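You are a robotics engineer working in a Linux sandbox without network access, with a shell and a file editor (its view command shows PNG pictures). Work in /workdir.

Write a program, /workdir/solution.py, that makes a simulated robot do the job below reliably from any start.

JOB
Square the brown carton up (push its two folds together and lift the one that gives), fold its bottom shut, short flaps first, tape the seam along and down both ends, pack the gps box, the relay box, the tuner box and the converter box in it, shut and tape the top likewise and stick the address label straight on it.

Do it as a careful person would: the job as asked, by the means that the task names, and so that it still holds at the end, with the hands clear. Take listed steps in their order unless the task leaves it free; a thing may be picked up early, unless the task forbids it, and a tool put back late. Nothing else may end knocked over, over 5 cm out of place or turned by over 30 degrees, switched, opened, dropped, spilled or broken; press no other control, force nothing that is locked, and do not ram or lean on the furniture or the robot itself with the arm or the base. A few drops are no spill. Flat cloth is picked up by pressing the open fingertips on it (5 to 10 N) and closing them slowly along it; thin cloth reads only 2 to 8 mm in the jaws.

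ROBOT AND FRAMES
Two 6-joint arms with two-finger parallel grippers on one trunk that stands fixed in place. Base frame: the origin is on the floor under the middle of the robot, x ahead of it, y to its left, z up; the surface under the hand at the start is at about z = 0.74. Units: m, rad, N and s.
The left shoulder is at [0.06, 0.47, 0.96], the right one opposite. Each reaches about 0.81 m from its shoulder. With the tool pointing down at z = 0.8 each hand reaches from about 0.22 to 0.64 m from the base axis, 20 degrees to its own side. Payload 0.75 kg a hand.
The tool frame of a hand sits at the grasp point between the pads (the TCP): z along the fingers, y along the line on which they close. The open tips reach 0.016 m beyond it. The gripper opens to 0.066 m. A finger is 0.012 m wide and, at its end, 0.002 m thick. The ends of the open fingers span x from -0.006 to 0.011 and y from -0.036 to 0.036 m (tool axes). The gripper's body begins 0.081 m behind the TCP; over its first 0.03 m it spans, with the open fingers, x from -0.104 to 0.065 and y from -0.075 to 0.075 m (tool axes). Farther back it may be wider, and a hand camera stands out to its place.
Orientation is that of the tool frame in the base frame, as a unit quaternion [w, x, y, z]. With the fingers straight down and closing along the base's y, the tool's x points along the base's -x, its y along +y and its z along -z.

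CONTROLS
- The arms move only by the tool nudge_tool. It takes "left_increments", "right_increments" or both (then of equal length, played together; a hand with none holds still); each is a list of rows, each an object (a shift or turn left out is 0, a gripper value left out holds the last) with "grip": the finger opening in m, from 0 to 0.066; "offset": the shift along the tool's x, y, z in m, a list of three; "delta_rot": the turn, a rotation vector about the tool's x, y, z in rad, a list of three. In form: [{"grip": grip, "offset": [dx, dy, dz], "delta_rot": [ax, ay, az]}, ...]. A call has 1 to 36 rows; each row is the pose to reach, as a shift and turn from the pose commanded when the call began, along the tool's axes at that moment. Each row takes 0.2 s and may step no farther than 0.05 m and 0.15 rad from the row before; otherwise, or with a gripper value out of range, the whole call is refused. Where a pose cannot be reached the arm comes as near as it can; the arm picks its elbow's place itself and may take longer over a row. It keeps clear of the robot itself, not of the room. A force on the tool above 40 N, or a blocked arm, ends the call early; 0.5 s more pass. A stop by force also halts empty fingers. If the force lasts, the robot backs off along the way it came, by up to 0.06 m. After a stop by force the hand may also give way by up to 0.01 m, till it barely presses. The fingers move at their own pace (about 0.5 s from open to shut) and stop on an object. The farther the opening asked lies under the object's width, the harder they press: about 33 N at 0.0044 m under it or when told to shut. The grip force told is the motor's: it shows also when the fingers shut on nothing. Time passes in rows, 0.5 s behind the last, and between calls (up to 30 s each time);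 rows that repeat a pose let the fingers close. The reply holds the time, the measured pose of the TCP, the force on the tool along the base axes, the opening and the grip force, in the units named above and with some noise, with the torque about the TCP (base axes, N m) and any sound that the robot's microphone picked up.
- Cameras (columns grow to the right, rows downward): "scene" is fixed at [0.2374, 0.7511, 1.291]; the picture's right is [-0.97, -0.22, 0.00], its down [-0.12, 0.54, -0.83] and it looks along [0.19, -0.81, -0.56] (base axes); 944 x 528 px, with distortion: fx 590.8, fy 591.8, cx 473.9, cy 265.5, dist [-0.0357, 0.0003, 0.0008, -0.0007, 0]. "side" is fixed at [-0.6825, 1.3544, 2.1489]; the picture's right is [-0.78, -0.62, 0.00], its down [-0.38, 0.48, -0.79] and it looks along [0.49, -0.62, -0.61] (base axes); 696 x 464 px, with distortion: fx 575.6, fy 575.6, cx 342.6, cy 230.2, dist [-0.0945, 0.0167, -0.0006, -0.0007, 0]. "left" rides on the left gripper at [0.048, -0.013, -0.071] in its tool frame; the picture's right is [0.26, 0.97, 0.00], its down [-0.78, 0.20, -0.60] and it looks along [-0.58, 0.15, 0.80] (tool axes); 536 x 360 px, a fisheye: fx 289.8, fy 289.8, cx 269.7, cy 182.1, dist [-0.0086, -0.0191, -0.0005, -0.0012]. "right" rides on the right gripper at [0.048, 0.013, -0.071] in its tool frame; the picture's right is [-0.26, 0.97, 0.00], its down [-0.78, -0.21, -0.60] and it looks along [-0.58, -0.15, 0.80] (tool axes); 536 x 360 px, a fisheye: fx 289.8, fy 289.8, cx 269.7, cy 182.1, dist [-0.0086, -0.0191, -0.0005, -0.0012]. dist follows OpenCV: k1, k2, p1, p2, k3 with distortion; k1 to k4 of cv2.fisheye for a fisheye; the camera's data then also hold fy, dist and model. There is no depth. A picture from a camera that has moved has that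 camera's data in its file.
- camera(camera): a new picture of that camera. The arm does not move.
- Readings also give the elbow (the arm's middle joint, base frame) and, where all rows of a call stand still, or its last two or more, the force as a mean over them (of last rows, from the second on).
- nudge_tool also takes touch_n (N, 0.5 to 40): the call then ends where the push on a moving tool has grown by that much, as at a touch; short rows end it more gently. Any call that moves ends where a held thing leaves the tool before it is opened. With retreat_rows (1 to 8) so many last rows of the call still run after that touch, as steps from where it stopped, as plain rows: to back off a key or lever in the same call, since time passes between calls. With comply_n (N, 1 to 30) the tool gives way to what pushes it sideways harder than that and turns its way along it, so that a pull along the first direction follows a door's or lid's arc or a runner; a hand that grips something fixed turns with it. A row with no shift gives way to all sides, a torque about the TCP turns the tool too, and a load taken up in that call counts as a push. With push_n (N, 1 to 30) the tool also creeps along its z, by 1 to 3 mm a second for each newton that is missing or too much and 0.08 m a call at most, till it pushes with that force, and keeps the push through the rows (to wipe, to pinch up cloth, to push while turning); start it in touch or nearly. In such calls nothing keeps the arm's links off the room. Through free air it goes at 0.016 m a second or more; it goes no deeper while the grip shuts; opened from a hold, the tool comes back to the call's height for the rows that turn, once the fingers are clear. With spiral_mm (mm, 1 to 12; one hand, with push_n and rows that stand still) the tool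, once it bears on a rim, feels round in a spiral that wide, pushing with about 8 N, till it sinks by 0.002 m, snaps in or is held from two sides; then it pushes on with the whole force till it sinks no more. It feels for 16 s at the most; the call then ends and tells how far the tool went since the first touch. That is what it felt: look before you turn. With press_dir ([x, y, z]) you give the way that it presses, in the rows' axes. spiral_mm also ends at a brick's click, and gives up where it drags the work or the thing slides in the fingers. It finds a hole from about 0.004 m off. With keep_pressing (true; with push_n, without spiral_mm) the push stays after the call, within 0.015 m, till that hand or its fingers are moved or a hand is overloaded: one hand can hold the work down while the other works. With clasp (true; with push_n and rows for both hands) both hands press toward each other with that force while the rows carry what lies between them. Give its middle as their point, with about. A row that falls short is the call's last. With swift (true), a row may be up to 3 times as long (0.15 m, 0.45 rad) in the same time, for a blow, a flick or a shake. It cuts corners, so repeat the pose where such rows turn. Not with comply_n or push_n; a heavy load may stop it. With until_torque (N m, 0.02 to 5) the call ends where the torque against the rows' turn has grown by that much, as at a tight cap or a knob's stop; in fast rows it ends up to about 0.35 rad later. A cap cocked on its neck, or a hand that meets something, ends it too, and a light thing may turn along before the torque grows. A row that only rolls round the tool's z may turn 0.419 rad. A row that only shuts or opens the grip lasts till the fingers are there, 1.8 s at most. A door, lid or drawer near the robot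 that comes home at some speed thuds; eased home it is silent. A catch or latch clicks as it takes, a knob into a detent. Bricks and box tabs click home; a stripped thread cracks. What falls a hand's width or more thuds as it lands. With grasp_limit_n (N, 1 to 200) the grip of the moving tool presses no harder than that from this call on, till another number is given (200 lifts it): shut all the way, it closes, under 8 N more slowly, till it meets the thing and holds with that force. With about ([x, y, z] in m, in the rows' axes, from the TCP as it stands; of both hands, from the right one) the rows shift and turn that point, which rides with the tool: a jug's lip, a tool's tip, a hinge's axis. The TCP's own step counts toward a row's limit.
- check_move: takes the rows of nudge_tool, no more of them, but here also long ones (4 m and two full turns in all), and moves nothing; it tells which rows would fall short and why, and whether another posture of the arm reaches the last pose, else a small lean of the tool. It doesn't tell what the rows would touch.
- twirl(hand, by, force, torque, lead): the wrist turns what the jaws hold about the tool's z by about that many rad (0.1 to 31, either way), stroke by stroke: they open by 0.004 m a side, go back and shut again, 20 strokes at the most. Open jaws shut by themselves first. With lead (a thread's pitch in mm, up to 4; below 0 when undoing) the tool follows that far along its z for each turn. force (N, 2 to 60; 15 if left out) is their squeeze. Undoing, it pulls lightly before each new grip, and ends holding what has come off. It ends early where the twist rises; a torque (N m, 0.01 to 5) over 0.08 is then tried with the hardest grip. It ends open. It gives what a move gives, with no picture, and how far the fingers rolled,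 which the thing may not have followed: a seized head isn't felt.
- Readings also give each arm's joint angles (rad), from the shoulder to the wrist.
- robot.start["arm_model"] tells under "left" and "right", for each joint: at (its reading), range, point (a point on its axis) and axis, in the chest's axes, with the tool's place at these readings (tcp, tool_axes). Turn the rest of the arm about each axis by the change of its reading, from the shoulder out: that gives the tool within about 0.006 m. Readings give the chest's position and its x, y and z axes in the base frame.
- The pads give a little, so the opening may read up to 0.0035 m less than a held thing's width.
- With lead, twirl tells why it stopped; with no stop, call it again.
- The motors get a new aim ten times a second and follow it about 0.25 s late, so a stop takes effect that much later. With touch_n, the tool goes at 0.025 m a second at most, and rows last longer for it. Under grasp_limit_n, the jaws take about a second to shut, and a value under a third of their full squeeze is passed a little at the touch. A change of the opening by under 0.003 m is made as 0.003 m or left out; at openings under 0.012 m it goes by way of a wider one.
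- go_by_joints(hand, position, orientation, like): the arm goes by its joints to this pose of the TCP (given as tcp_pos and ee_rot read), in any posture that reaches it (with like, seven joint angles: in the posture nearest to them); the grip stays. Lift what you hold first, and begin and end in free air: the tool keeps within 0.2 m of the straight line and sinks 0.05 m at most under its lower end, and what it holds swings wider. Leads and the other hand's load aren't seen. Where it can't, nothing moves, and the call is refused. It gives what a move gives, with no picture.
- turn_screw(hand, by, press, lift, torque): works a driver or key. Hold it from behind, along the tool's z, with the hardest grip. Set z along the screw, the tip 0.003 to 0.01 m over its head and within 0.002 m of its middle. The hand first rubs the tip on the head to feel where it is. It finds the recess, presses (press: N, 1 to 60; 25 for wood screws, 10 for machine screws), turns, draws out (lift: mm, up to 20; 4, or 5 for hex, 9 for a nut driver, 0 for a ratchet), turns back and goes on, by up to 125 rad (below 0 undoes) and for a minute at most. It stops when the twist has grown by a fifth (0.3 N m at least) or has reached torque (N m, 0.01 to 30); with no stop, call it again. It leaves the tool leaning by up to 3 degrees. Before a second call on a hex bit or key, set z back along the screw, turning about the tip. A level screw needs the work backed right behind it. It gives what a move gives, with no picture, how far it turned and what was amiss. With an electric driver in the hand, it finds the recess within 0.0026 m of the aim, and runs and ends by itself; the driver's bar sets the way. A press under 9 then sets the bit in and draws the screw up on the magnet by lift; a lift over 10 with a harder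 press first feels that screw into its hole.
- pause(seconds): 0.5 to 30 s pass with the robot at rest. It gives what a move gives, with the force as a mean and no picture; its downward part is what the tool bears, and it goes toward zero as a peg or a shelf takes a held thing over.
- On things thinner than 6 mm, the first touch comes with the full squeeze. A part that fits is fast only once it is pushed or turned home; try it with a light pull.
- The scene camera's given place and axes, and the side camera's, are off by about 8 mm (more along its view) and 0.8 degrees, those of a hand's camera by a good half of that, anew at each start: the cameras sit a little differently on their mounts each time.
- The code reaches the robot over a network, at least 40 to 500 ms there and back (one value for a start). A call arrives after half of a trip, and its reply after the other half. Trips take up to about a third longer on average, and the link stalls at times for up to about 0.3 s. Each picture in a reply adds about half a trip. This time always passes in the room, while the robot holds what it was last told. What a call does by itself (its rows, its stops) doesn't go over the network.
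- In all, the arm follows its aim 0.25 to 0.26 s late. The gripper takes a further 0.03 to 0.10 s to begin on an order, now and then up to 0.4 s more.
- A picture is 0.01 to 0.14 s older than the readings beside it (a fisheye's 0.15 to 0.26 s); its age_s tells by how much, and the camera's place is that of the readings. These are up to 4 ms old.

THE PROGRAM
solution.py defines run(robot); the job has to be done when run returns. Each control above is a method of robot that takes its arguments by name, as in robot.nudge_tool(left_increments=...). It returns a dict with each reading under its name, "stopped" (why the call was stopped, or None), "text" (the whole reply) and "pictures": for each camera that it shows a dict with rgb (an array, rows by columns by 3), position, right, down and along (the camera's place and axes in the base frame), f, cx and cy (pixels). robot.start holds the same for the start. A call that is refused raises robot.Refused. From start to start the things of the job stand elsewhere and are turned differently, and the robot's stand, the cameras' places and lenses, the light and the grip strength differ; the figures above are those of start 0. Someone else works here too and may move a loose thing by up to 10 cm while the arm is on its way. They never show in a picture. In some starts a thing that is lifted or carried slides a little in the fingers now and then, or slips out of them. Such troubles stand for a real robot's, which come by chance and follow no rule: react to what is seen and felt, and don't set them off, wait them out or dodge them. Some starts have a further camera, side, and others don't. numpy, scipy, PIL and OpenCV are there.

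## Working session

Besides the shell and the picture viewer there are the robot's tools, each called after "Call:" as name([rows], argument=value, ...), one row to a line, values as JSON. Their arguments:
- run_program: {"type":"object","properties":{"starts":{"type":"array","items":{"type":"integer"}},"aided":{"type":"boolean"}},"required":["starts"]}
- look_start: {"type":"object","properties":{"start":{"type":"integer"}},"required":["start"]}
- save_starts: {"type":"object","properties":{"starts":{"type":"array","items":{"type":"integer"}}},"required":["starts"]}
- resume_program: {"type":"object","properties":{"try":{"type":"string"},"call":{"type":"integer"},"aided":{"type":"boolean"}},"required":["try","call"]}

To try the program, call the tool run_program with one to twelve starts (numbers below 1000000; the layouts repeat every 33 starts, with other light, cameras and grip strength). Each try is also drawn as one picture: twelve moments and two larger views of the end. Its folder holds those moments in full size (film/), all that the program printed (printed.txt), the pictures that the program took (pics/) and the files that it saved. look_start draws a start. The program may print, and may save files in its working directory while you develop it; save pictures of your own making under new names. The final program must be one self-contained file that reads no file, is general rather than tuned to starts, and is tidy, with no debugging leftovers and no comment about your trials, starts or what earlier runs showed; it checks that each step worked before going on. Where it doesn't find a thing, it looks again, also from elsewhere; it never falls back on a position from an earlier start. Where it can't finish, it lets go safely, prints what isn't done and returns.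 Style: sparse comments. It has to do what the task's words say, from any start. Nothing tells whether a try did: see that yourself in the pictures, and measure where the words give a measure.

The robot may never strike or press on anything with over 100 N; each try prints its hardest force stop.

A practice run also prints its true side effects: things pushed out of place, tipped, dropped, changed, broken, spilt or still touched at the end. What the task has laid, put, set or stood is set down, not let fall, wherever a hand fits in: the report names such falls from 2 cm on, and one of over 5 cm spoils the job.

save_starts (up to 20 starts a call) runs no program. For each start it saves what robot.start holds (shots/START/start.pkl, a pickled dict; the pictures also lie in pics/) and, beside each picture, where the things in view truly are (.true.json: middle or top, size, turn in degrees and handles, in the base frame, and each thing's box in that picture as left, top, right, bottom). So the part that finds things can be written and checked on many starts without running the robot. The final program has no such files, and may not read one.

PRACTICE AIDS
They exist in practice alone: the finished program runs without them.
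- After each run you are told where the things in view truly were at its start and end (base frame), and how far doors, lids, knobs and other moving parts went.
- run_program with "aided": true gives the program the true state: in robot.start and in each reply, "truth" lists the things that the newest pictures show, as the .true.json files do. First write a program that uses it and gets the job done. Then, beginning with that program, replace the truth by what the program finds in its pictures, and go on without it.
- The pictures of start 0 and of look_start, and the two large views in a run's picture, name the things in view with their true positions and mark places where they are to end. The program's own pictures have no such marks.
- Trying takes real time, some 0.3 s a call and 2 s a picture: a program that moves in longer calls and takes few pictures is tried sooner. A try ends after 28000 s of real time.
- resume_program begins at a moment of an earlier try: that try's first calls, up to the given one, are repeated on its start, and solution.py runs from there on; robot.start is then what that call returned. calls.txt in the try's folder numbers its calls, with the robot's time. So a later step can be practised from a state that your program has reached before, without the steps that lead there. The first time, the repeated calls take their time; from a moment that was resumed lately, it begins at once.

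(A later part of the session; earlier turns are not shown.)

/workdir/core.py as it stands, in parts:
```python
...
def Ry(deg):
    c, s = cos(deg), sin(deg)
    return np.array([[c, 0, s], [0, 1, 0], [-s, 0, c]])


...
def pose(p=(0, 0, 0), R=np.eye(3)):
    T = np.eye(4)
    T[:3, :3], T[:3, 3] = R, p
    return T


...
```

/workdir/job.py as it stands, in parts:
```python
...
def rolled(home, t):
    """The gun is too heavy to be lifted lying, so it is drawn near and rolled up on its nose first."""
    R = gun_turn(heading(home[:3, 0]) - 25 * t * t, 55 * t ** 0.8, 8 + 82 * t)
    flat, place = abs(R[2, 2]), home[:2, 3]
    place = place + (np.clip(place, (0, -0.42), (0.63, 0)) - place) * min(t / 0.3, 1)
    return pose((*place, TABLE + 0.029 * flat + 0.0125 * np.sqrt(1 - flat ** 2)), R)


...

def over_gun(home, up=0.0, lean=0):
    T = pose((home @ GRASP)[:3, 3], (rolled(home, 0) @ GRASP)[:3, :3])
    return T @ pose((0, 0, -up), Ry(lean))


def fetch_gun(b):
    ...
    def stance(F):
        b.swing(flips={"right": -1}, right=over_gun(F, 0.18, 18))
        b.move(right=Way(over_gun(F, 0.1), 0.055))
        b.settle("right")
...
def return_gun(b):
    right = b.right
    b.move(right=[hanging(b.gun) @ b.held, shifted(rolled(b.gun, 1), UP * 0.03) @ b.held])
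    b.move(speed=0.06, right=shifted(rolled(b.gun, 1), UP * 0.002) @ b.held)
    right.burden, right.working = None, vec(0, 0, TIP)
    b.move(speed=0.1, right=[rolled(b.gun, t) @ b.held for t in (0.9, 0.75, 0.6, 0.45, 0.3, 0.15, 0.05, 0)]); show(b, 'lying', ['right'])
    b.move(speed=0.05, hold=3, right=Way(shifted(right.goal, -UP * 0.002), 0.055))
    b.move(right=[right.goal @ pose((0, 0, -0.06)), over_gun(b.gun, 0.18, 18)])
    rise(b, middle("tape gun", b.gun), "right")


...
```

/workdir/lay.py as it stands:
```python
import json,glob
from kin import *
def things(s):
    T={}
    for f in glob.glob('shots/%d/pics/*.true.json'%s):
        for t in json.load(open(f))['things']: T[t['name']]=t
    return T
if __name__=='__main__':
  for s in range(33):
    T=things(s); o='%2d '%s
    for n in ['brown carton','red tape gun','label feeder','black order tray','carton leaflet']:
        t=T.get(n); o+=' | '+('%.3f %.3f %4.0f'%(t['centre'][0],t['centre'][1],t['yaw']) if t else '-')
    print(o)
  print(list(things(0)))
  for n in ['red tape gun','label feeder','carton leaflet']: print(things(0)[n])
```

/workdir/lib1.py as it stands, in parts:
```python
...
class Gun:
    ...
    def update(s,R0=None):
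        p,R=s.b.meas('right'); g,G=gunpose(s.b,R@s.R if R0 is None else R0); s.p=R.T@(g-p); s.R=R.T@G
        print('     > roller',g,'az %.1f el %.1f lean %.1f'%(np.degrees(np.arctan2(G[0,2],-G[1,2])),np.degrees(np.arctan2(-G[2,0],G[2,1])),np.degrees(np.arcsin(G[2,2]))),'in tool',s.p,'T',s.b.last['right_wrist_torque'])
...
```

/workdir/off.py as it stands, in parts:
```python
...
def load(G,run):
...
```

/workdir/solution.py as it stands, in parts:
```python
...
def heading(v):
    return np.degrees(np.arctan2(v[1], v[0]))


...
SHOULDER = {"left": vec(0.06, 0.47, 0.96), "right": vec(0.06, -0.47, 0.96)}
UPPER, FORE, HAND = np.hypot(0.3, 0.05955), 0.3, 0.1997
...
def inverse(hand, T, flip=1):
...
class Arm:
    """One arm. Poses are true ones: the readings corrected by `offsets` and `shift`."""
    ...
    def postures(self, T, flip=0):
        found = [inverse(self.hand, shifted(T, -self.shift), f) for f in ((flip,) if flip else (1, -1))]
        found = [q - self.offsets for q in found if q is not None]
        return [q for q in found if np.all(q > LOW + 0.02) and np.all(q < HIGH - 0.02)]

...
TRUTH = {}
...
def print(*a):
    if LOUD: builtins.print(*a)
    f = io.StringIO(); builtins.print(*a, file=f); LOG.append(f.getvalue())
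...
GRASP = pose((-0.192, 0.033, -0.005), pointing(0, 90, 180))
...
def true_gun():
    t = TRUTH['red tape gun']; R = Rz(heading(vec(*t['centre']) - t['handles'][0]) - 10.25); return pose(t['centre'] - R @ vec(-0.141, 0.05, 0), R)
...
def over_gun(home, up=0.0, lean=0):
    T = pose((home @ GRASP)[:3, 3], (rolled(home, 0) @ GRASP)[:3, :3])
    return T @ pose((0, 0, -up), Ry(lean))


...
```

```bash
cd /workdir && sed -i 's/over_gun(F, 0.18, 18)/over_gun(F, 0.18, -18)/; s/over_gun(b.gun, 0.18, 18)/over_gun(b.gun, 0.18, -18)/' job.py && ./go && time python3 dry.py 1 6 9 10 2>&1 | cut -c1-200 | head -60
```

```text
1 t731 l M12.9@446 q5 2.63@89 r M13.8@721 q5 2.98@309 ymin -0.51@19 gun 12.4 12.7
   DRY platform -6 t89 ['stand_up:1151'] <- == make_square [71 t83] 
   DRY platform -6 t91 ['stand_up:1152'] <- == make_square [71 t83] 
   DRY platform -4 t336 ['stand_up:1151'] <- seen lying carton [182 t
   DRY platform -4 t339 ['stand_up:1152'] <- seen lying carton [182 t
6 t188 l M12.6@44 q5 2.57@89 r M13.3@167 q5 2.40@91 ymin -0.51@19 gun 
   DRY platform 1 t89 ['stand_up:1151'] <- == make_square [71 t83] 
   DRY platform 2 t91 ['stand_up:1152'] <- == make_square [71 t83] 
   ['442,run', '1562,run', '1533,make_bottom', '1382,close', '1303,fetch_gun', '984,approach', '1300,stance', '282,swing', '296,move', '311,leg', '181,need'] sol.Failed: the <- seen shut bottom [123 t
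9 t738 l M13.4@42 q5 2.54@92 r M13.8@728 q5 2.98@310 ymin -0.51@19 gun 12.4 12.7
   DRY platform -6 t89 ['stand_up:1151'] <- == make_square [71 t83] 
   DRY platform -6 t92 ['stand_up:1152'] <- == make_square [71 t83] 
   DRY platform -4 t338 ['stand_up:1151'] <- seen lying carton [182 t
   DRY platform -4 t340 ['stand_up:1152'] <- seen lying carton [182 t
10 t734 l M12.9@450 q5 2.58@92 r M13.8@724 q5 2.98@310 ymin -0.54@209 gun 12.4 12.7
   DRY platform 1 t90 ['stand_up:1151'] <- == make_square [71 t83] 
   DRY platform 2 t92 ['stand_up:1152'] <- == make_square [71 t83] 
   DRY platform -4 t338 ['stand_up:1151'] <- seen lying carton [182 t
   DRY platform -4 t340 ['stand_up:1152'] <- seen lying carton [182 t
real	0m28.441s
user	0m28.518s
sys	0m0.100s
```

```bash
cd /workdir && sed -n 1149,1153p solution.py && cat > /tmp/g.py <<'E'
import pickle,numpy as np
G={'__name__':'sol'}; exec(compile(open('/workdir/solution.py').read(),'solution.py','exec'),G); globals().update({k:v for k,v in G.items() if k[:2]!='__'})
LAY=pickle.load(open('/workdir/layouts.pkl','rb'))
arm=Arm('right')
for k in range(33):
    TRUTH.clear(); TRUTH.update(LAY[k]); F=true_gun(); o=''
    for up,lean in ((0,0),(0.1,0),(0.14,0),(0.18,0),(0.18,-18),(0.15,-18),(0.15,-10),(0.18,10)):
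        T=over_gun(F,up,lean); q=arm.postures(T,-1); w=T[:3,3]-HAND*T[:3,2]-SHOULDER['right']
        o+=' %s%.2f/%s'%(' ' if q else 'X',norm(w),'%.2f'%inverse('right',T,-1)[4] if inverse('right',T,-1) is not None else '')
    print(k,(F@GRASP)[:2,3].round(2),'%4.0f'%heading(F[:3,0]),o)
E
python3 /tmp/g.py
```

```text
    b.move(**pinch(lying, 48, back=0.05))
    b.settle(*HANDS)
    b.move(speed=0.08, **together([pinch(lying, 48, back=0.01), pinch(lying, low)]))
    b.move(hold=5, squeeze=20, **pinch(lying, low, 0)); show(b, 'pinched %.1f %.1f low %d' % (b.left.width * 1000, b.right.width * 1000, low))
    b.move(speed=0.1, **together([carried(t) for t in np.arange(1, 9) / 8])); show(b, 'carried')
```

```bash
cd /workdir && sed -i 's/^G=/import builtins; P=builtins.print\nG=/; s/    print(k/    P(k/' /tmp/g.py && python3 /tmp/g.py
```

```text
0 [ 0.35 -0.4 ]   -2   0.29/-0.48  0.30/-0.84  0.32/-0.99  0.34/-1.13  0.39/-1.45  0.38/-1.35  0.35/-1.21  0.31/-0.95
1 [ 0.38 -0.32]   -2   0.34/-0.55  0.35/-0.85  0.36/-0.98  0.38/-1.12  0.43/-1.46  0.42/-1.37  0.40/-1.21 X0.35/-0.92
2 [ 0.49 -0.42]   -5   0.43/-0.77  0.44/-1.03  0.45/-1.14  0.46/-1.25  0.52/-1.66  0.51/-1.58  0.49/-1.40  0.43/-1.02
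3 [ 0.35 -0.4 ]   -2   0.29/-0.48  0.30/-0.84  0.32/-0.99  0.34/-1.13  0.39/-1.45  0.38/-1.35  0.35/-1.21  0.31/-0.95
4 [ 0.35 -0.38]   -2   0.29/-0.48  0.31/-0.83  0.32/-0.98  0.34/-1.12  0.39/-1.44  0.38/-1.34  0.35/-1.20  0.31/-0.94
5 [ 0.39 -0.35]    0   0.34/-0.56  0.35/-0.87  0.36/-1.00  0.38/-1.13  0.43/-1.48  0.42/-1.39  0.40/-1.23  0.35/-0.93
6 [ 0.56 -0.31]    3   0.52/-1.02  0.53/-1.23  0.54/-1.33  0.55/-1.44 X0.60/ X0.60/-1.92  0.57/-1.65  0.52/-1.17
7 [ 0.4 -0.3]   -8   0.36/-0.57  0.37/-0.85  0.38/-0.98  0.39/-1.11  0.44/-1.44  0.43/-1.35  0.41/-1.20 X0.36/-0.92
8 [ 0.5  -0.32]    1   0.46/-0.82  0.46/-1.06  0.47/-1.17  0.49/-1.28  0.54/-1.70  0.53/-1.62  0.51/-1.43  0.45/-1.04
9 [ 0.51 -0.3 ]   -6   0.47/-0.82  0.47/-1.05  0.48/-1.15  0.49/-1.26  0.54/-1.68  0.53/-1.60  0.51/-1.41 X0.46/-1.03
10 [ 0.34 -0.35]   -2   0.29/-0.46  0.31/-0.82  0.32/-0.96  0.34/-1.11  0.39/-1.42  0.37/-1.33  0.35/-1.18 X0.31/-0.92
11 [ 0.39 -0.37]   -2   0.34/-0.56  0.35/-0.87  0.36/-1.00  0.38/-1.14  0.43/-1.48  0.42/-1.39  0.39/-1.23  0.35/-0.93
12 [ 0.39 -0.36]   -2   0.34/-0.56  0.35/-0.87  0.36/-1.00  0.38/-1.14  0.43/-1.48  0.42/-1.39  0.40/-1.24  0.35/-0.93
13 [ 0.4  -0.37]   -2   0.34/-0.57  0.35/-0.88  0.37/-1.01  0.38/-1.14  0.43/-1.49  0.42/-1.40  0.40/-1.24  0.35/-0.94
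14 [ 0.35 -0.4 ]   -2   0.29/-0.48  0.31/-0.84  0.32/-0.99  0.34/-1.13  0.39/-1.45  0.38/-1.35  0.36/-1.21  0.31/-0.94
15 [ 0.35 -0.45]   -2   0.29/-0.50  0.30/-0.86  0.32/-1.01  0.34/-1.16 X0.39/-1.46  0.38/-1.37  0.35/-1.23  0.31/-0.98
16 [ 0.42 -0.32]   -2   0.38/-0.63  0.39/-0.91  0.40/-1.03  0.41/-1.15  0.46/-1.51  0.45/-1.43  0.43/-1.27 X0.38/-0.94
17 [ 0.42 -0.35]   -2   0.37/-0.62  0.38/-0.91  0.39/-1.03  0.40/-1.16  0.46/-1.52  0.45/-1.43  0.42/-1.27  0.37/-0.95
18 [ 0.35 -0.35]   -2   0.30/-0.48  0.31/-0.82  0.33/-0.97  0.34/-1.11  0.39/-1.43  0.38/-1.33  0.36/-1.19 X0.31/-0.92
19 [ 0.34 -0.35]   -2   0.30/-0.47  0.31/-0.82  0.32/-0.97  0.34/-1.11  0.39/-1.43  0.38/-1.33  0.36/-1.19 X0.31/-0.92
20 [ 0.32 -0.37]   -2   0.27/-0.42  0.28/-0.81  0.30/-0.96  0.32/-1.11  0.36/-1.41  0.35/-1.31  0.33/-1.18  0.29/-0.94
21 [ 0.35 -0.36]   -2   0.30/-0.48  0.31/-0.83  0.33/-0.97  0.35/-1.11  0.39/-1.43  0.38/-1.34  0.36/-1.19 X0.32/-0.93
22 [ 0.3  -0.34]   -2   0.26/-0.39  0.28/-0.78  0.29/-0.94  0.31/-1.10  0.36/-1.38  0.34/-1.28  0.32/-1.15 X0.28/-0.93
23 [ 0.3  -0.36]   -2   0.25/-0.39  0.27/-0.79  0.28/-0.95  0.30/-1.11  0.35/-1.40  0.34/-1.29  0.32/-1.16 X0.28/-0.94
24 [ 0.43 -0.36]   -2   0.38/-0.64  0.39/-0.92  0.40/-1.04  0.41/-1.17  0.47/-1.54  0.46/-1.45  0.43/-1.29  0.38/-0.96
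25 [ 0.34 -0.35]   -2   0.30/-0.47  0.31/-0.82  0.32/-0.96  0.34/-1.11  0.39/-1.42  0.38/-1.33  0.36/-1.19 X0.31/-0.92
26 [ 0.34 -0.33]   -2   0.30/-0.47  0.31/-0.81  0.33/-0.96  0.34/-1.10  0.39/-1.42  0.38/-1.32  0.36/-1.18 X0.31/-0.92
27 [ 0.29 -0.35]   -2   0.24/-0.37  0.26/-0.78  0.28/-0.95  0.30/-1.11  0.34/-1.39  0.33/-1.28  0.31/-1.15 X0.27/-0.95
28 [ 0.36 -0.4 ]   -2   0.30/-0.51  0.32/-0.85  0.33/-0.99  0.35/-1.13  0.40/-1.46  0.39/-1.36  0.37/-1.22  0.32/-0.94
29 [ 0.4  -0.35]   -2   0.35/-0.58  0.36/-0.88  0.37/-1.01  0.39/-1.14  0.44/-1.49  0.43/-1.40  0.40/-1.24  0.36/-0.93
30 [ 0.36 -0.39]    0   0.31/-0.51  0.32/-0.85  0.33/-1.00  0.35/-1.14  0.40/-1.46  0.39/-1.37  0.37/-1.22  0.32/-0.94
31 [ 0.33 -0.35]   -2   0.28/-0.44  0.29/-0.81  0.31/-0.96  0.33/-1.11  0.37/-1.41  0.36/-1.31  0.34/-1.17 X0.30/-0.93
32 [ 0.4  -0.35]   -2   0.36/-0.59  0.37/-0.89  0.38/-1.01  0.39/-1.14  0.44/-1.49  0.43/-1.41  0.41/-1.25 X0.36/-0.94
```

```bash
cd /workdir && grep -n -A22 "^def fetch_gun" job_old.py; grep -n -A12 "^def return_gun" job_old.py
```

```text
323:def fetch_gun(b):
324-    right = b.right
325-    b.gun = seek(b, "the tape gun", find_gun, apply(b.gun, (-0.14, 0.05, 0)), "right", far=0.12)
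326-    T = pose((b.gun @ GRASP)[:3, 3], (rolled(b.gun, 0) @ GRASP)[:3, :3])
327-    b.swing(flips={"right": -1}, right=T @ pose((0, 0, -0.19)))
328-    b.move(right=Way(T @ pose((0, 0, -0.09)), 0.055))
329-    b.settle("right")
330-    find_gun(look(b, "right"))  #D
331-    b.move(speed=0.08, right=T)
332-    b.move(hold=5, squeeze=200, right=Way(T, 0)); show(b, 'gripped %.1f %.1f' % (right.width * 1000, b.reply['right_gripper_force']))
333-    b.move(speed=0.1, right=[rolled(b.gun, t) @ GRASP for t in (0.05, 0.15, 0.3, 0.45, 0.6, 0.75, 0.9, 1)])
334-    right.trim, right.burden, right.working = np.zeros(6), (3.5, apply(inv(GRASP), (-0.115, 0.05, 0))), inv(GRASP)[:3, 3]
335-    b.move(right=hanging(b.gun) @ GRASP); show(b, 'gun up')
336-    b.held = find_held(look(b, *HANDS), right.at)
337-
338-
339-def return_gun(b):
340-    right = b.right
341-    b.move(right=[hanging(b.gun) @ b.held, shifted(rolled(b.gun, 1), UP * 0.03) @ b.held])
342-    b.move(speed=0.06, right=shifted(rolled(b.gun, 1), UP * 0.002) @ b.held)
343-    right.burden, right.working = None, vec(0, 0, TIP)
344-    b.move(speed=0.1, right=[rolled(b.gun, t) @ b.held for t in (0.9, 0.75, 0.6, 0.45, 0.3, 0.15, 0.05, 0)]); show(b, 'lying', ['right'])
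345-    b.move(speed=0.05, hold=3, right=Way(shifted(right.goal, -UP * 0.002), 0.055))
339:def return_gun(b):
340-    right = b.right
341-    b.move(right=[hanging(b.gun) @ b.held, shifted(rolled(b.gun, 1), UP * 0.03) @ b.held])
342-    b.move(speed=0.06, right=shifted(rolled(b.gun, 1), UP * 0.002) @ b.held)
343-    right.burden, right.working = None, vec(0, 0, TIP)
344-    b.move(speed=0.1, right=[rolled(b.gun, t) @ b.held for t in (0.9, 0.75, 0.6, 0.45, 0.3, 0.15, 0.05, 0)]); show(b, 'lying', ['right'])
345-    b.move(speed=0.05, hold=3, right=Way(shifted(right.goal, -UP * 0.002), 0.055))
346-    b.move(right=right.goal @ pose((0, 0, -0.19)))
347-    rise(b, apply(b.gun, (-0.14, 0.05, 0)), "right", far=0.12)
348-
349-
350-def heard(b, sound):
351-    return str(b.reply.get("heard", "")).count(sound)
```

```bash
cd /workdir && python3 - <<'E'
s=open('job.py').read()
s=s.replace('''def over_gun(home, up=0.0, lean=0):
    T = pose((home @ GRASP)[:3, 3], (rolled(home, 0) @ GRASP)[:3, :3])
    return T @ pose((0, 0, -up), Ry(lean))''','''def over_gun(home, up=0.0):
    return pose((home @ GRASP)[:3, 3], (rolled(home, 0) @ GRASP)[:3, :3]) @ pose((0, 0, -up))''')
s=s.replace('over_gun(F, 0.18, -18)','over_gun(F, 0.18)').replace('over_gun(b.gun, 0.18, -18)','over_gun(b.gun, 0.18)')
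open('job.py','w').write(s)
E
./go && time LOW=-0.007 python3 dry.py $(seq 0 32) 2>&1 | cut -c1-220 | head -80
```

```text
0 t728 l M12.9@447 q5 2.57@89 r M13.8@718 q5 2.98@311 ymin -0.57@638 gun 12.4 12.7
1 t729 l M12.9@446 q5 2.63@89 r M13.8@719 q5 2.98@309 ymin -0.51@19 gun 12.4 12.7
2 t734 l M14.1@43 q5 2.80@37 r M13.8@719 q5 2.98@313 ymin -0.57@263 gun 12.4 12.7
3 t733 l M12.9@450 q5 2.56@89 r M13.8@718 q5 2.98@311 ymin -0.57@643 gun 12.4 12.7
4 t737 l M12.9@452 q5 2.82@37 r M13.8@727 q5 2.98@312 ymin -0.57@646 gun 12.4 12.7
5 t731 l M12.9@450 q5 2.61@89 r M13.8@721 q5 2.98@310 ymin -0.53@584 gun 12.4 12.7
6 t739 l M13.0@370 q5 2.57@89 r M13.8@729 q5 2.98@312 ymin -0.51@19 gun 12.4 12.7
7 t725 l M12.9@447 q5 2.56@89 r M13.8@710 q5 2.98@310 ymin -0.51@19 gun 12.4 12.7
8 t734 l M12.9@369 q5 2.57@92 r M13.8@724 q5 2.98@311 ymin -0.51@19 gun 12.4 12.7
9 t736 l M13.4@42 q5 2.54@92 r M13.8@726 q5 2.98@310 ymin -0.51@19 gun 12.4 12.7
10 t732 l M12.9@450 q5 2.58@92 r M13.8@722 q5 2.98@310 ymin -0.54@210 gun 12.4 12.7
11 t732 l M12.9@449 q5 2.56@91 r M13.8@722 q5 2.98@310 ymin -0.56@641 gun 12.4 12.7
12 t717 l M12.9@431 q5 2.57@70 r M13.8@707 q5 2.98@291 ymin -0.55@625 gun 12.4 12.7
13 t734 l M12.9@451 q5 2.57@89 r M13.8@719 q5 2.98@311 ymin -0.56@643 gun 12.4 12.7
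14 t733 l M12.9@451 q5 2.57@89 r M13.8@723 q5 2.98@311 ymin -0.57@643 gun 12.4 12.7
15 t735 l M13.7@452 q5 2.44@90 r M13.8@720 q5 2.98@312 ymin -0.57@645 gun 12.4 12.7
16 t732 l M12.9@450 q5 2.62@89 r M13.8@717 q5 2.98@310 ymin -0.51@19 gun 12.4 12.7
17 t733 l M13.0@42 q5 2.57@89 r M13.8@723 q5 2.98@310 ymin -0.55@262 gun 12.4 12.7
18 t728 l M12.9@448 q5 2.59@91 r M13.8@713 q5 2.98@309 ymin -0.54@637 gun 12.4 12.7
   DRY platform -8 t89 ['stand_up:1151'] <- == make_square [71 t82] 
   DRY platform -8 t91 ['stand_up:1152'] <- == make_square [71 t82] 
19 t733 l M12.9@452 q5 2.58@91 r M13.8@723 q5 2.98@310 ymin -0.54@210 gun 12.4 12.7
20 t735 l M12.9@451 q5 2.57@90 r M13.8@720 q5 2.98@311 ymin -0.56@592 gun 12.4 12.7
21 t734 l M12.9@452 q5 2.61@37 r M13.8@719 q5 2.98@311 ymin -0.55@645 gun 12.4 12.7
22 t736 l M12.9@452 q5 2.61@90 r M13.8@721 q5 2.98@311 ymin -0.53@210 gun 12.4 12.7
23 t732 l M12.9@451 q5 2.89@37 r M13.8@717 q5 2.98@313 ymin -0.55@212 gun 12.4 12.7
24 t732 l M13.7@43 q5 2.57@90 r M13.8@717 q5 2.98@310 ymin -0.55@262 gun 12.4 12.7
25 t734 l M12.9@452 q5 2.60@90 r M13.8@719 q5 2.98@310 ymin -0.54@210 gun 12.4 12.7
26 t730 l M12.9@447 q5 2.64@89 r M13.8@715 q5 2.98@310 ymin -0.52@588 gun 12.4 12.7
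27 t735 l M12.9@452 q5 2.57@90 r M13.8@720 q5 2.98@311 ymin -0.54@210 gun 12.4 12.7
28 t731 l M12.9@450 q5 2.62@37 r M13.8@721 q5 2.98@312 ymin -0.57@641 gun 12.4 12.7
29 t730 l M12.9@448 q5 2.58@89 r M13.8@715 q5 2.98@310 ymin -0.54@639 gun 12.4 12.7
30 t733 l M14.0@449 q5 2.68@37 r M13.8@718 q5 2.98@312 ymin -0.57@585 gun 12.4 12.7
31 t731 l M12.9@449 q5 2.60@90 r M13.8@716 q5 2.98@311 ymin -0.54@590 gun 12.4 12.7
32 t730 l M12.9@450 q5 2.58@91 r M13.8@715 q5 2.98@310 ymin -0.54@640 gun 12.4 12.7
real	5m3.356s
user	5m2.803s
sys	0m0.474s
```

Call:
run_program(starts=[9,6,10,1], aided=true)

```text
start 9: the program ran to its end; ended at 201 s after 97 calls; force stops 0; side effects: none; picture: runs/125_start9/film.png
truly, at the start (base frame, m): brown carton middle [0.496, 0.02, 0.742], turned -86.0 degrees; gps box middle [0.508, 0.242, 0.76], turned 17.0 degrees; brown carton inside top [0.452, 0.017, 0.818], turned -86.0 degrees; relay box middle [0.592, 0.275, 0.757], turned 17.0 degrees; tuner box middle [0.47, 0.359, 0.756], turned 17.0 degrees; converter box middle [0.558, 0.392, 0.762], turned 17.0 degrees; address label middle [0.41, -0.482, 0.815], turned -100.0 degrees; brown carton back bottom flap middle [0.418, -0.135, 0.751], turned to 0.0 degrees (shut 90.0, open 0.0); brown carton front bottom flap middle [0.407, 0.014, 0.742], turned to 0.0 degrees (shut 90.0, open 0.0); brown carton left bottom flap middle [0.409, 0.049, 0.748], turned to 0.0 degrees (shut 90.0, open 0.0); brown carton back wall middle [0.506, -0.129, 0.751], turned to 178.0 degrees (shut 90.0, open 0.0); brown carton left wall middle [0.494, 0.055, 0.748], turned to 2.0 degrees (shut 90.0, open 0.0); brown carton back top flap middle [0.595, -0.123, 0.751], turned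 to 0.0 degrees (shut 90.0, open 0.0); black order tray middle [0.532, 0.32, 0.747], turned 17.0 degrees; red tape gun middle [0.559, -0.29, 0.769], turned -7.0 degrees; brown carton left top flap middle [0.578, 0.061, 0.748], turned to 0.0 degrees (shut 90.0, open 0.0)
truly, at the end (base frame, m): brown carton middle [0.427, 0.05, 0.742], turned -90.0 degrees; gps box middle [0.508, 0.242, 0.76], turned 16.0 degrees; brown carton inside top [0.382, 0.05, 0.818], turned -90.0 degrees; relay box middle [0.592, 0.275, 0.757], turned 16.0 degrees; tuner box middle [0.47, 0.359, 0.756], turned 16.0 degrees; converter box middle [0.558, 0.392, 0.762], turned 16.0 degrees; address label middle [0.41, -0.482, 0.815], turned -100.0 degrees; brown carton back bottom flap middle [0.338, -0.038, 0.867], turned to 0.0 degrees (shut 90.0, open 0.0); brown carton left bottom flap middle [0.342, 0.118, 0.805], turned to 0.0 degrees (shut 90.0, open 0.0); brown carton right bottom flap middle [0.341, -0.105, 0.803], turned to -0.0 degrees (shut 90.0, open 0.0); brown carton back wall middle [0.426, -0.038, 0.867], turned to 126.1 degrees (shut 90.0, open 0.0); brown carton left wall middle [0.427, 0.117, 0.805], turned to 53.9 degrees (shut 90.0, open 0.0); brown carton right wall middle [0.426, -0.106, 0.803], turned to 53.9 degrees (shut 90.0, open 0.0); brown carton front bottom flap middle [0.338, 0.05, 0.742], turned to 0.0 degrees (shut 90.0, open 0.0); brown carton back top flap middle [0.515, -0.039, 0.867], turned to 0.0 degrees (shut 90.0, open 0.0); brown carton left top flap middle [0.512, 0.117, 0.805], turned to 0.0 degrees (shut 90.0, open 0.0)
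truly, parts that move: brown carton back bottom flap turns from 90 (shut) to 0 (open) degrees: 0 at the start, 0 to 0 on the way, 0 at the end; brown carton front bottom flap turns from 90 (shut) to 0 (open) degrees: 0 at the start, 0 to 0.1 on the way, 0 at the end; brown carton left bottom flap turns from 90 (shut) to 0 (open) degrees: 0 at the start, 0 to 0 on the way, 0 at the end; brown carton back wall turns from 90 (shut) to 0 (open) degrees: 178 at the start, 83.5 to 178 on the way, 126.1 at the end; brown carton left wall turns from 90 (shut) to 0 (open) degrees: 2 at the start, 2 to 96.5 on the way, 53.9 at the end; brown carton back top flap turns from 90 (shut) to 0 (open) degrees: 0 at the start, 0 to 0 on the way, 0 at the end; brown carton left top flap turns from 90 (shut) to 0 (open) degrees: 0 at the start, 0 to 0 on the way, 0 at the end; brown carton front top flap turns from 90 (shut) to 0 (open) degrees: 0 at the start, 0 to 0.1 on the way, 0.1 at the end
   find tube: NONE (163 .13 .95) (201 .16 .96) err 46,11,1 0.1 TRULY tube FAR
   find tube: NONE (374 .20 .94) (174 .16 .84) err -14,-15,-3 -0.2 TRULY tube FAR
['442,run', '1561,run', '1527,make_square', '1003,advance', '994,inspect', '977,seek'] <run_path>.Failed: the tube is not to be seen

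start 6: the program ran to its end; ended at 223 s after 115 calls; force stops 0; side effects: none; picture: runs/125_start6/film.png
truly, at the start (base frame, m): brown carton middle [0.452, 0.061, 0.742], turned -92.0 degrees; gps box middle [0.571, 0.326, 0.76], turned 72.0 degrees; brown carton inside top [0.407, 0.063, 0.818], turned -92.0 degrees; relay box middle [0.592, 0.414, 0.757], turned 72.0 degrees; tuner box middle [0.454, 0.362, 0.756], turned 72.0 degrees; converter box middle [0.476, 0.452, 0.762], turned 72.0 degrees; address label middle [0.421, -0.525, 0.815], turned -96.0 degrees; black order tray middle [0.521, 0.39, 0.747], turned 72.0 degrees; brown carton back bottom flap middle [0.357, -0.085, 0.751], turned to 0.0 degrees (shut 90.0, open 0.0); brown carton right bottom flap middle [0.359, -0.12, 0.744], turned to -0.0 degrees (shut 90.0, open 0.0); brown carton front bottom flap middle [0.363, 0.065, 0.742], turned to 0.0 degrees (shut 90.0, open 0.0); brown carton left bottom flap middle [0.368, 0.099, 0.748], turned to 0.0 degrees (shut 90.0, open 0.0); brown carton back wall middle [0.446, -0.089, 0.751], turned to 178.0 degrees (shut 90.0, open 0.0); brown carton left wall middle [0.453, 0.096, 0.748], turned to 2.0 degrees (shut 90.0, open 0.0); brown carton left top flap middle [0.538, 0.093, 0.748], turned to 0.0 degrees (shut 90.0, open 0.0); brown carton back top flap middle [0.534, -0.092, 0.751], turned to 0.0 degrees (shut 90.0, open 0.0)
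truly, at the end (base frame, m): brown carton middle [0.317, -0.106, 0.866], turned -7.0 degrees; gps box middle [0.571, 0.326, 0.76], turned 72.0 degrees; brown carton inside top [0.327, -0.029, 0.911], turned -7.0 degrees; relay box middle [0.592, 0.414, 0.757], turned 72.0 degrees; tuner box middle [0.454, 0.362, 0.756], turned 72.0 degrees; converter box middle [0.476, 0.452, 0.762], turned 72.0 degrees; address label middle [0.421, -0.525, 0.815], turned -96.0 degrees; brown carton front bottom flap middle [0.317, -0.106, 0.955], turned to -0.9 degrees (shut 90.0, open 0.0); brown carton left bottom flap middle [0.249, -0.027, 0.951], turned to 1.0 degrees (shut 90.0, open 0.0); brown carton back bottom flap middle [0.402, 0.023, 0.955], turned to -1.0 degrees (shut 90.0, open 0.0); brown carton left wall middle [0.249, -0.027, 0.866], turned to 62.9 degrees (shut 90.0, open 0.0); brown carton back wall middle [0.402, 0.022, 0.866], turned to 117.1 degrees (shut 90.0, open 0.0); brown carton right bottom flap middle [0.471, -0.057, 0.951], turned to -0.5 degrees (shut 90.0, open 0.0); brown carton right wall middle [0.47, -0.056, 0.866], turned to 62.9 degrees (shut 90.0, open 0.0); brown carton left top flap middle [0.249, -0.027, 0.782], turned to 0.3 degrees (shut 90.0, open 0.0); brown carton front top flap middle [0.317, -0.105, 0.778], turned to 1.3 degrees (shut 90.0, open 0.0)
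truly, parts that move: brown carton back bottom flap turns from 90 (shut) to 0 (open) degrees: 0 at the start, -1.2 to 0.1 on the way, -1 at the end; brown carton right bottom flap turns from 90 (shut) to 0 (open) degrees: -0 at the start, -1.8 to 1.2 on the way, -0.5 at the end; brown carton front bottom flap turns from 90 (shut) to 0 (open) degrees: 0 at the start, -1.1 to 0.5 on the way, -0.9 at the end; brown carton left bottom flap turns from 90 (shut) to 0 (open) degrees: 0 at the start, 0 to 2.4 on the way, 1 at the end; brown carton back wall turns from 90 (shut) to 0 (open) degrees: 178 at the start, 45.3 to 178 on the way, 117.1 at the end; brown carton left wall turns from 90 (shut) to 0 (open) degrees: 2 at the start, 2 to 134.7 on the way, 62.9 at the end; brown carton left top flap turns from 90 (shut) to 0 (open) degrees: 0 at the start, 0 to 0.3 on the way, 0.3 at the end; brown carton back top flap turns from 90 (shut) to 0 (open) degrees: 0 at the start, 0 to 0.1 on the way, 0.1 at the end
   find tucked bottom: UPTURNED CARTON (442 .24 .93) (644 .26 .92) err 2,26,1 0.4 FAR
seen upturned carton [115 t223] l0,0,-3 F-2,4,-3 r3,3,3 F2,2,2 | ftf=1 lw=63 rbf=-0 317,-106,866 y-7 t90
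['442,run', '1561,run', '1532,make_bottom', '1379,close', '1002,advance', '1379,<lambda>', '1234,fold_shorts', '282,swing', '296,move', '311,leg', '181,need'] <run_path>.Failed: the right hand cannot reach [ 0.501 -0.051  1.075]

start 10: the program ran to its end; ended at 230 s after 109 calls; force stops 1, the hardest at 40 N; side effects: pc carton is still touched; pc carton back is still touched; picture: runs/125_start10/film.png
truly, at the start (base frame, m): brown carton middle [0.401, 0.036, 0.742], turned -80.0 degrees; gps box middle [0.456, 0.405, 0.76], turned -167.0 degrees; brown carton inside top [0.357, 0.028, 0.818], turned -80.0 degrees; relay box middle [0.37, 0.376, 0.757], turned -167.0 degrees; tuner box middle [0.486, 0.285, 0.756], turned -167.0 degrees; converter box middle [0.397, 0.258, 0.762], turned -167.0 degrees; address label middle [0.373, -0.498, 0.815], turned -95.0 degrees; black order tray middle [0.427, 0.328, 0.747], turned -167.0 degrees; brown carton left top flap middle [0.478, 0.086, 0.748], turned to 0.0 degrees (shut 90.0, open 0.0); brown carton back bottom flap middle [0.341, -0.127, 0.751], turned to 0.0 degrees (shut 90.0, open 0.0); brown carton front bottom flap middle [0.314, 0.02, 0.742], turned to 0.0 degrees (shut 90.0, open 0.0); brown carton left bottom flap middle [0.311, 0.055, 0.748], turned to 0.0 degrees (shut 90.0, open 0.0); brown carton left wall middle [0.395, 0.071, 0.748], turned to 2.0 degrees (shut 90.0, open 0.0); brown carton back wall middle [0.428, -0.111, 0.751], turned to 178.0 degrees (shut 90.0, open 0.0); brown carton front top flap middle [0.488, 0.052, 0.742], turned to 0.0 degrees (shut 90.0, open 0.0); blue cloth middle [0.78, 0.425, 0.762], its own corners [[0.7, 0.465, 0.749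], [0.725, 0.435, 0.741], [0.827, 0.326, 0.741], [0.773, 0.508, 0.746]], 21% lying open
truly, at the end (base frame, m): brown carton middle [0.322, -0.117, 0.866], turned -1.0 degrees; gps box middle [0.456, 0.405, 0.76], turned -167.0 degrees; brown carton inside top [0.324, -0.04, 0.911], turned -1.0 degrees; relay box middle [0.37, 0.376, 0.757], turned -167.0 degrees; tuner box middle [0.486, 0.285, 0.756], turned -167.0 degrees; converter box middle [0.397, 0.258, 0.762], turned -167.0 degrees; address label middle [0.373, -0.498, 0.815], turned -95.0 degrees; brown carton left bottom flap middle [0.277, -0.075, 0.951], turned to 1.5 degrees (shut 90.0, open 0.0); brown carton right bottom flap middle [0.498, -0.081, 0.951], turned to 3.0 degrees (shut 90.0, open 0.0); brown carton right wall middle [0.499, -0.083, 0.866], turned to 30.8 degrees (shut 90.0, open 0.0); brown carton front bottom flap middle [0.322, -0.118, 0.955], turned to -1.2 degrees (shut 90.0, open 0.0); brown carton left wall middle [0.277, -0.074, 0.866], turned to 30.8 degrees (shut 90.0, open 0.0); brown carton back bottom flap middle [0.453, -0.039, 0.955], turned to -1.3 degrees (shut 90.0, open 0.0); brown carton back wall middle [0.453, -0.04, 0.866], turned to 149.2 degrees (shut 90.0, open 0.0); brown carton right top flap middle [0.499, -0.083, 0.782], turned to -0.0 degrees (shut 90.0, open 0.0); brown carton left top flap middle [0.277, -0.074, 0.782], turned to -0.0 degrees (shut 90.0, open 0.0)
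truly, parts that move: brown carton left top flap turns from 90 (shut) to 0 (open) degrees: 0 at the start, 0 to 0 on the way, -0 at the end; brown carton back bottom flap turns from 90 (shut) to 0 (open) degrees: 0 at the start, -1.3 to 0 on the way, -1.3 at the end; brown carton front bottom flap turns from 90 (shut) to 0 (open) degrees: 0 at the start, -1.2 to 0.5 on the way, -1.2 at the end; brown carton left bottom flap turns from 90 (shut) to 0 (open) degrees: 0 at the start, -0.8 to 1.8 on the way, 1.5 at the end; brown carton left wall turns from 90 (shut) to 0 (open) degrees: 2 at the start, 2 to 133.9 on the way, 30.8 at the end; brown carton back wall turns from 90 (shut) to 0 (open) degrees: 178 at the start, 46.1 to 178 on the way, 149.2 at the end; brown carton front top flap turns from 90 (shut) to 0 (open) degrees: 0 at the start, -1.1 to 0.1 on the way, -1.1 at the end; brown carton back top flap turns from 90 (shut) to 0 (open) degrees: 0 at the start, 0 to 0 on the way, 0 at the end
seen upturned carton [104 t217] l0,0,3 F2,-5,2 r2,1,2 F3,2,1 | lbf=1 lw=88 rbf=-0 332,-127,866 y-45 t90
EXTRA the force on the tool passed its limit at 40 N (the readings are from after the stop); the commanded pose is now the measured one
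['442,run', '1561,run', '1532,make_bottom', '1379,close', '1002,advance', '1379,<lambda>', '1236,fold_shorts', '306,move', '272,play'] <run_path>.Stopped: stopped in row 12 (left hand): the force on the tool passed its limit at 40 N (the readings are from after the stop); the commanded pose is now the measured one

start 1: the program ran to its end; ended at 179 s after 96 calls; force stops 0; side effects: none; picture: runs/125_start1/film.png
truly, at the start (base frame, m): brown carton middle [0.462, 0.041, 0.742], turned -86.0 degrees; gps box middle [0.508, 0.296, 0.76], turned 106.0 degrees; brown carton inside top [0.418, 0.038, 0.818], turned -86.0 degrees; relay box middle [0.475, 0.381, 0.757], turned 106.0 degrees; tuner box middle [0.39, 0.26, 0.756], turned 106.0 degrees; converter box middle [0.358, 0.347, 0.762], turned 106.0 degrees; address label middle [0.335, -0.519, 0.815], turned -104.0 degrees; black order tray middle [0.43, 0.321, 0.747], turned 106.0 degrees; brown carton left bottom flap middle [0.375, 0.07, 0.748], turned to 0.0 degrees (shut 90.0, open 0.0); brown carton left wall middle [0.459, 0.076, 0.748], turned to 2.0 degrees (shut 90.0, open 0.0); brown carton front bottom flap middle [0.373, 0.034, 0.742], turned to 0.0 degrees (shut 90.0, open 0.0); brown carton left top flap middle [0.544, 0.083, 0.748], turned to 0.0 degrees (shut 90.0, open 0.0); brown carton back bottom flap middle [0.385, -0.115, 0.751], turned to 0.0 degrees (shut 90.0, open 0.0); brown carton front top flap middle [0.551, 0.048, 0.742], turned to 0.0 degrees (shut 90.0, open 0.0); brown carton back wall middle [0.474, -0.108, 0.751], turned to 178.0 degrees (shut 90.0, open 0.0); red tape gun middle [0.431, -0.304, 0.769], turned -2.0 degrees
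truly, at the end (base frame, m): brown carton middle [0.438, 0.093, 0.742], turned -80.0 degrees; gps box middle [0.508, 0.296, 0.76], turned 106.0 degrees; brown carton inside top [0.394, 0.086, 0.818], turned -80.0 degrees; relay box middle [0.475, 0.381, 0.757], turned 106.0 degrees; tuner box middle [0.39, 0.26, 0.756], turned 106.0 degrees; converter box middle [0.358, 0.347, 0.762], turned 106.0 degrees; address label middle [0.335, -0.519, 0.815], turned -104.0 degrees; brown carton back bottom flap middle [0.366, -0.011, 0.865], turned to 0.1 degrees (shut 90.0, open 0.0); brown carton left bottom flap middle [0.343, 0.144, 0.805], turned to 0.4 degrees (shut 90.0, open 0.0); brown carton back wall middle [0.453, 0.004, 0.865], turned to 127.1 degrees (shut 90.0, open 0.0); brown carton left wall middle [0.427, 0.158, 0.805], turned to 52.9 degrees (shut 90.0, open 0.0); brown carton right bottom flap middle [0.381, -0.076, 0.802], turned to 0.0 degrees (shut 90.0, open 0.0); brown carton front bottom flap middle [0.35, 0.078, 0.742], turned to 0.3 degrees (shut 90.0, open 0.0); brown carton back top flap middle [0.541, 0.019, 0.865], turned to 0.1 degrees (shut 90.0, open 0.0); brown carton left top flap middle [0.51, 0.173, 0.805], turned to 0.0 degrees (shut 90.0, open 0.0); brown carton right wall middle [0.464, -0.061, 0.802], turned to 52.9 degrees (shut 90.0, open 0.0)
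truly, parts that move: brown carton left bottom flap turns from 90 (shut) to 0 (open) degrees: 0 at the start, 0 to 0.4 on the way, 0.4 at the end; brown carton left wall turns from 90 (shut) to 0 (open) degrees: 2 at the start, 2 to 96.4 on the way, 52.9 at the end; brown carton front bottom flap turns from 90 (shut) to 0 (open) degrees: 0 at the start, 0 to 0.3 on the way, 0.3 at the end; brown carton left top flap turns from 90 (shut) to 0 (open) degrees: 0 at the start, 0 to 0 on the way, 0 at the end; brown carton back bottom flap turns from 90 (shut) to 0 (open) degrees: 0 at the start, 0 to 0.1 on the way, 0.1 at the end; brown carton front top flap turns from 90 (shut) to 0 (open) degrees: 0 at the start, 0 to 0.1 on the way, 0.1 at the end; brown carton back wall turns from 90 (shut) to 0 (open) degrees: 178 at the start, 83.6 to 178 on the way, 127.1 at the end; brown carton back top flap turns from 90 (shut) to 0 (open) degrees: 0 at the start, 0 to 0.1 on the way, 0.1 at the end
   find tube: NONE (64 .11 .94) (138 .11 .97) err -22,20,2 -0.4 TRULY tube FAR
   find tube: NONE (136 .12 .96) (140 .13 .94) err -28,-21,-14 3.8 TRULY tube FAR
['442,run', '1561,run', '1527,make_square', '1003,advance', '994,inspect', '977,seek'] <run_path>.Failed: the tube is not to be seen
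```

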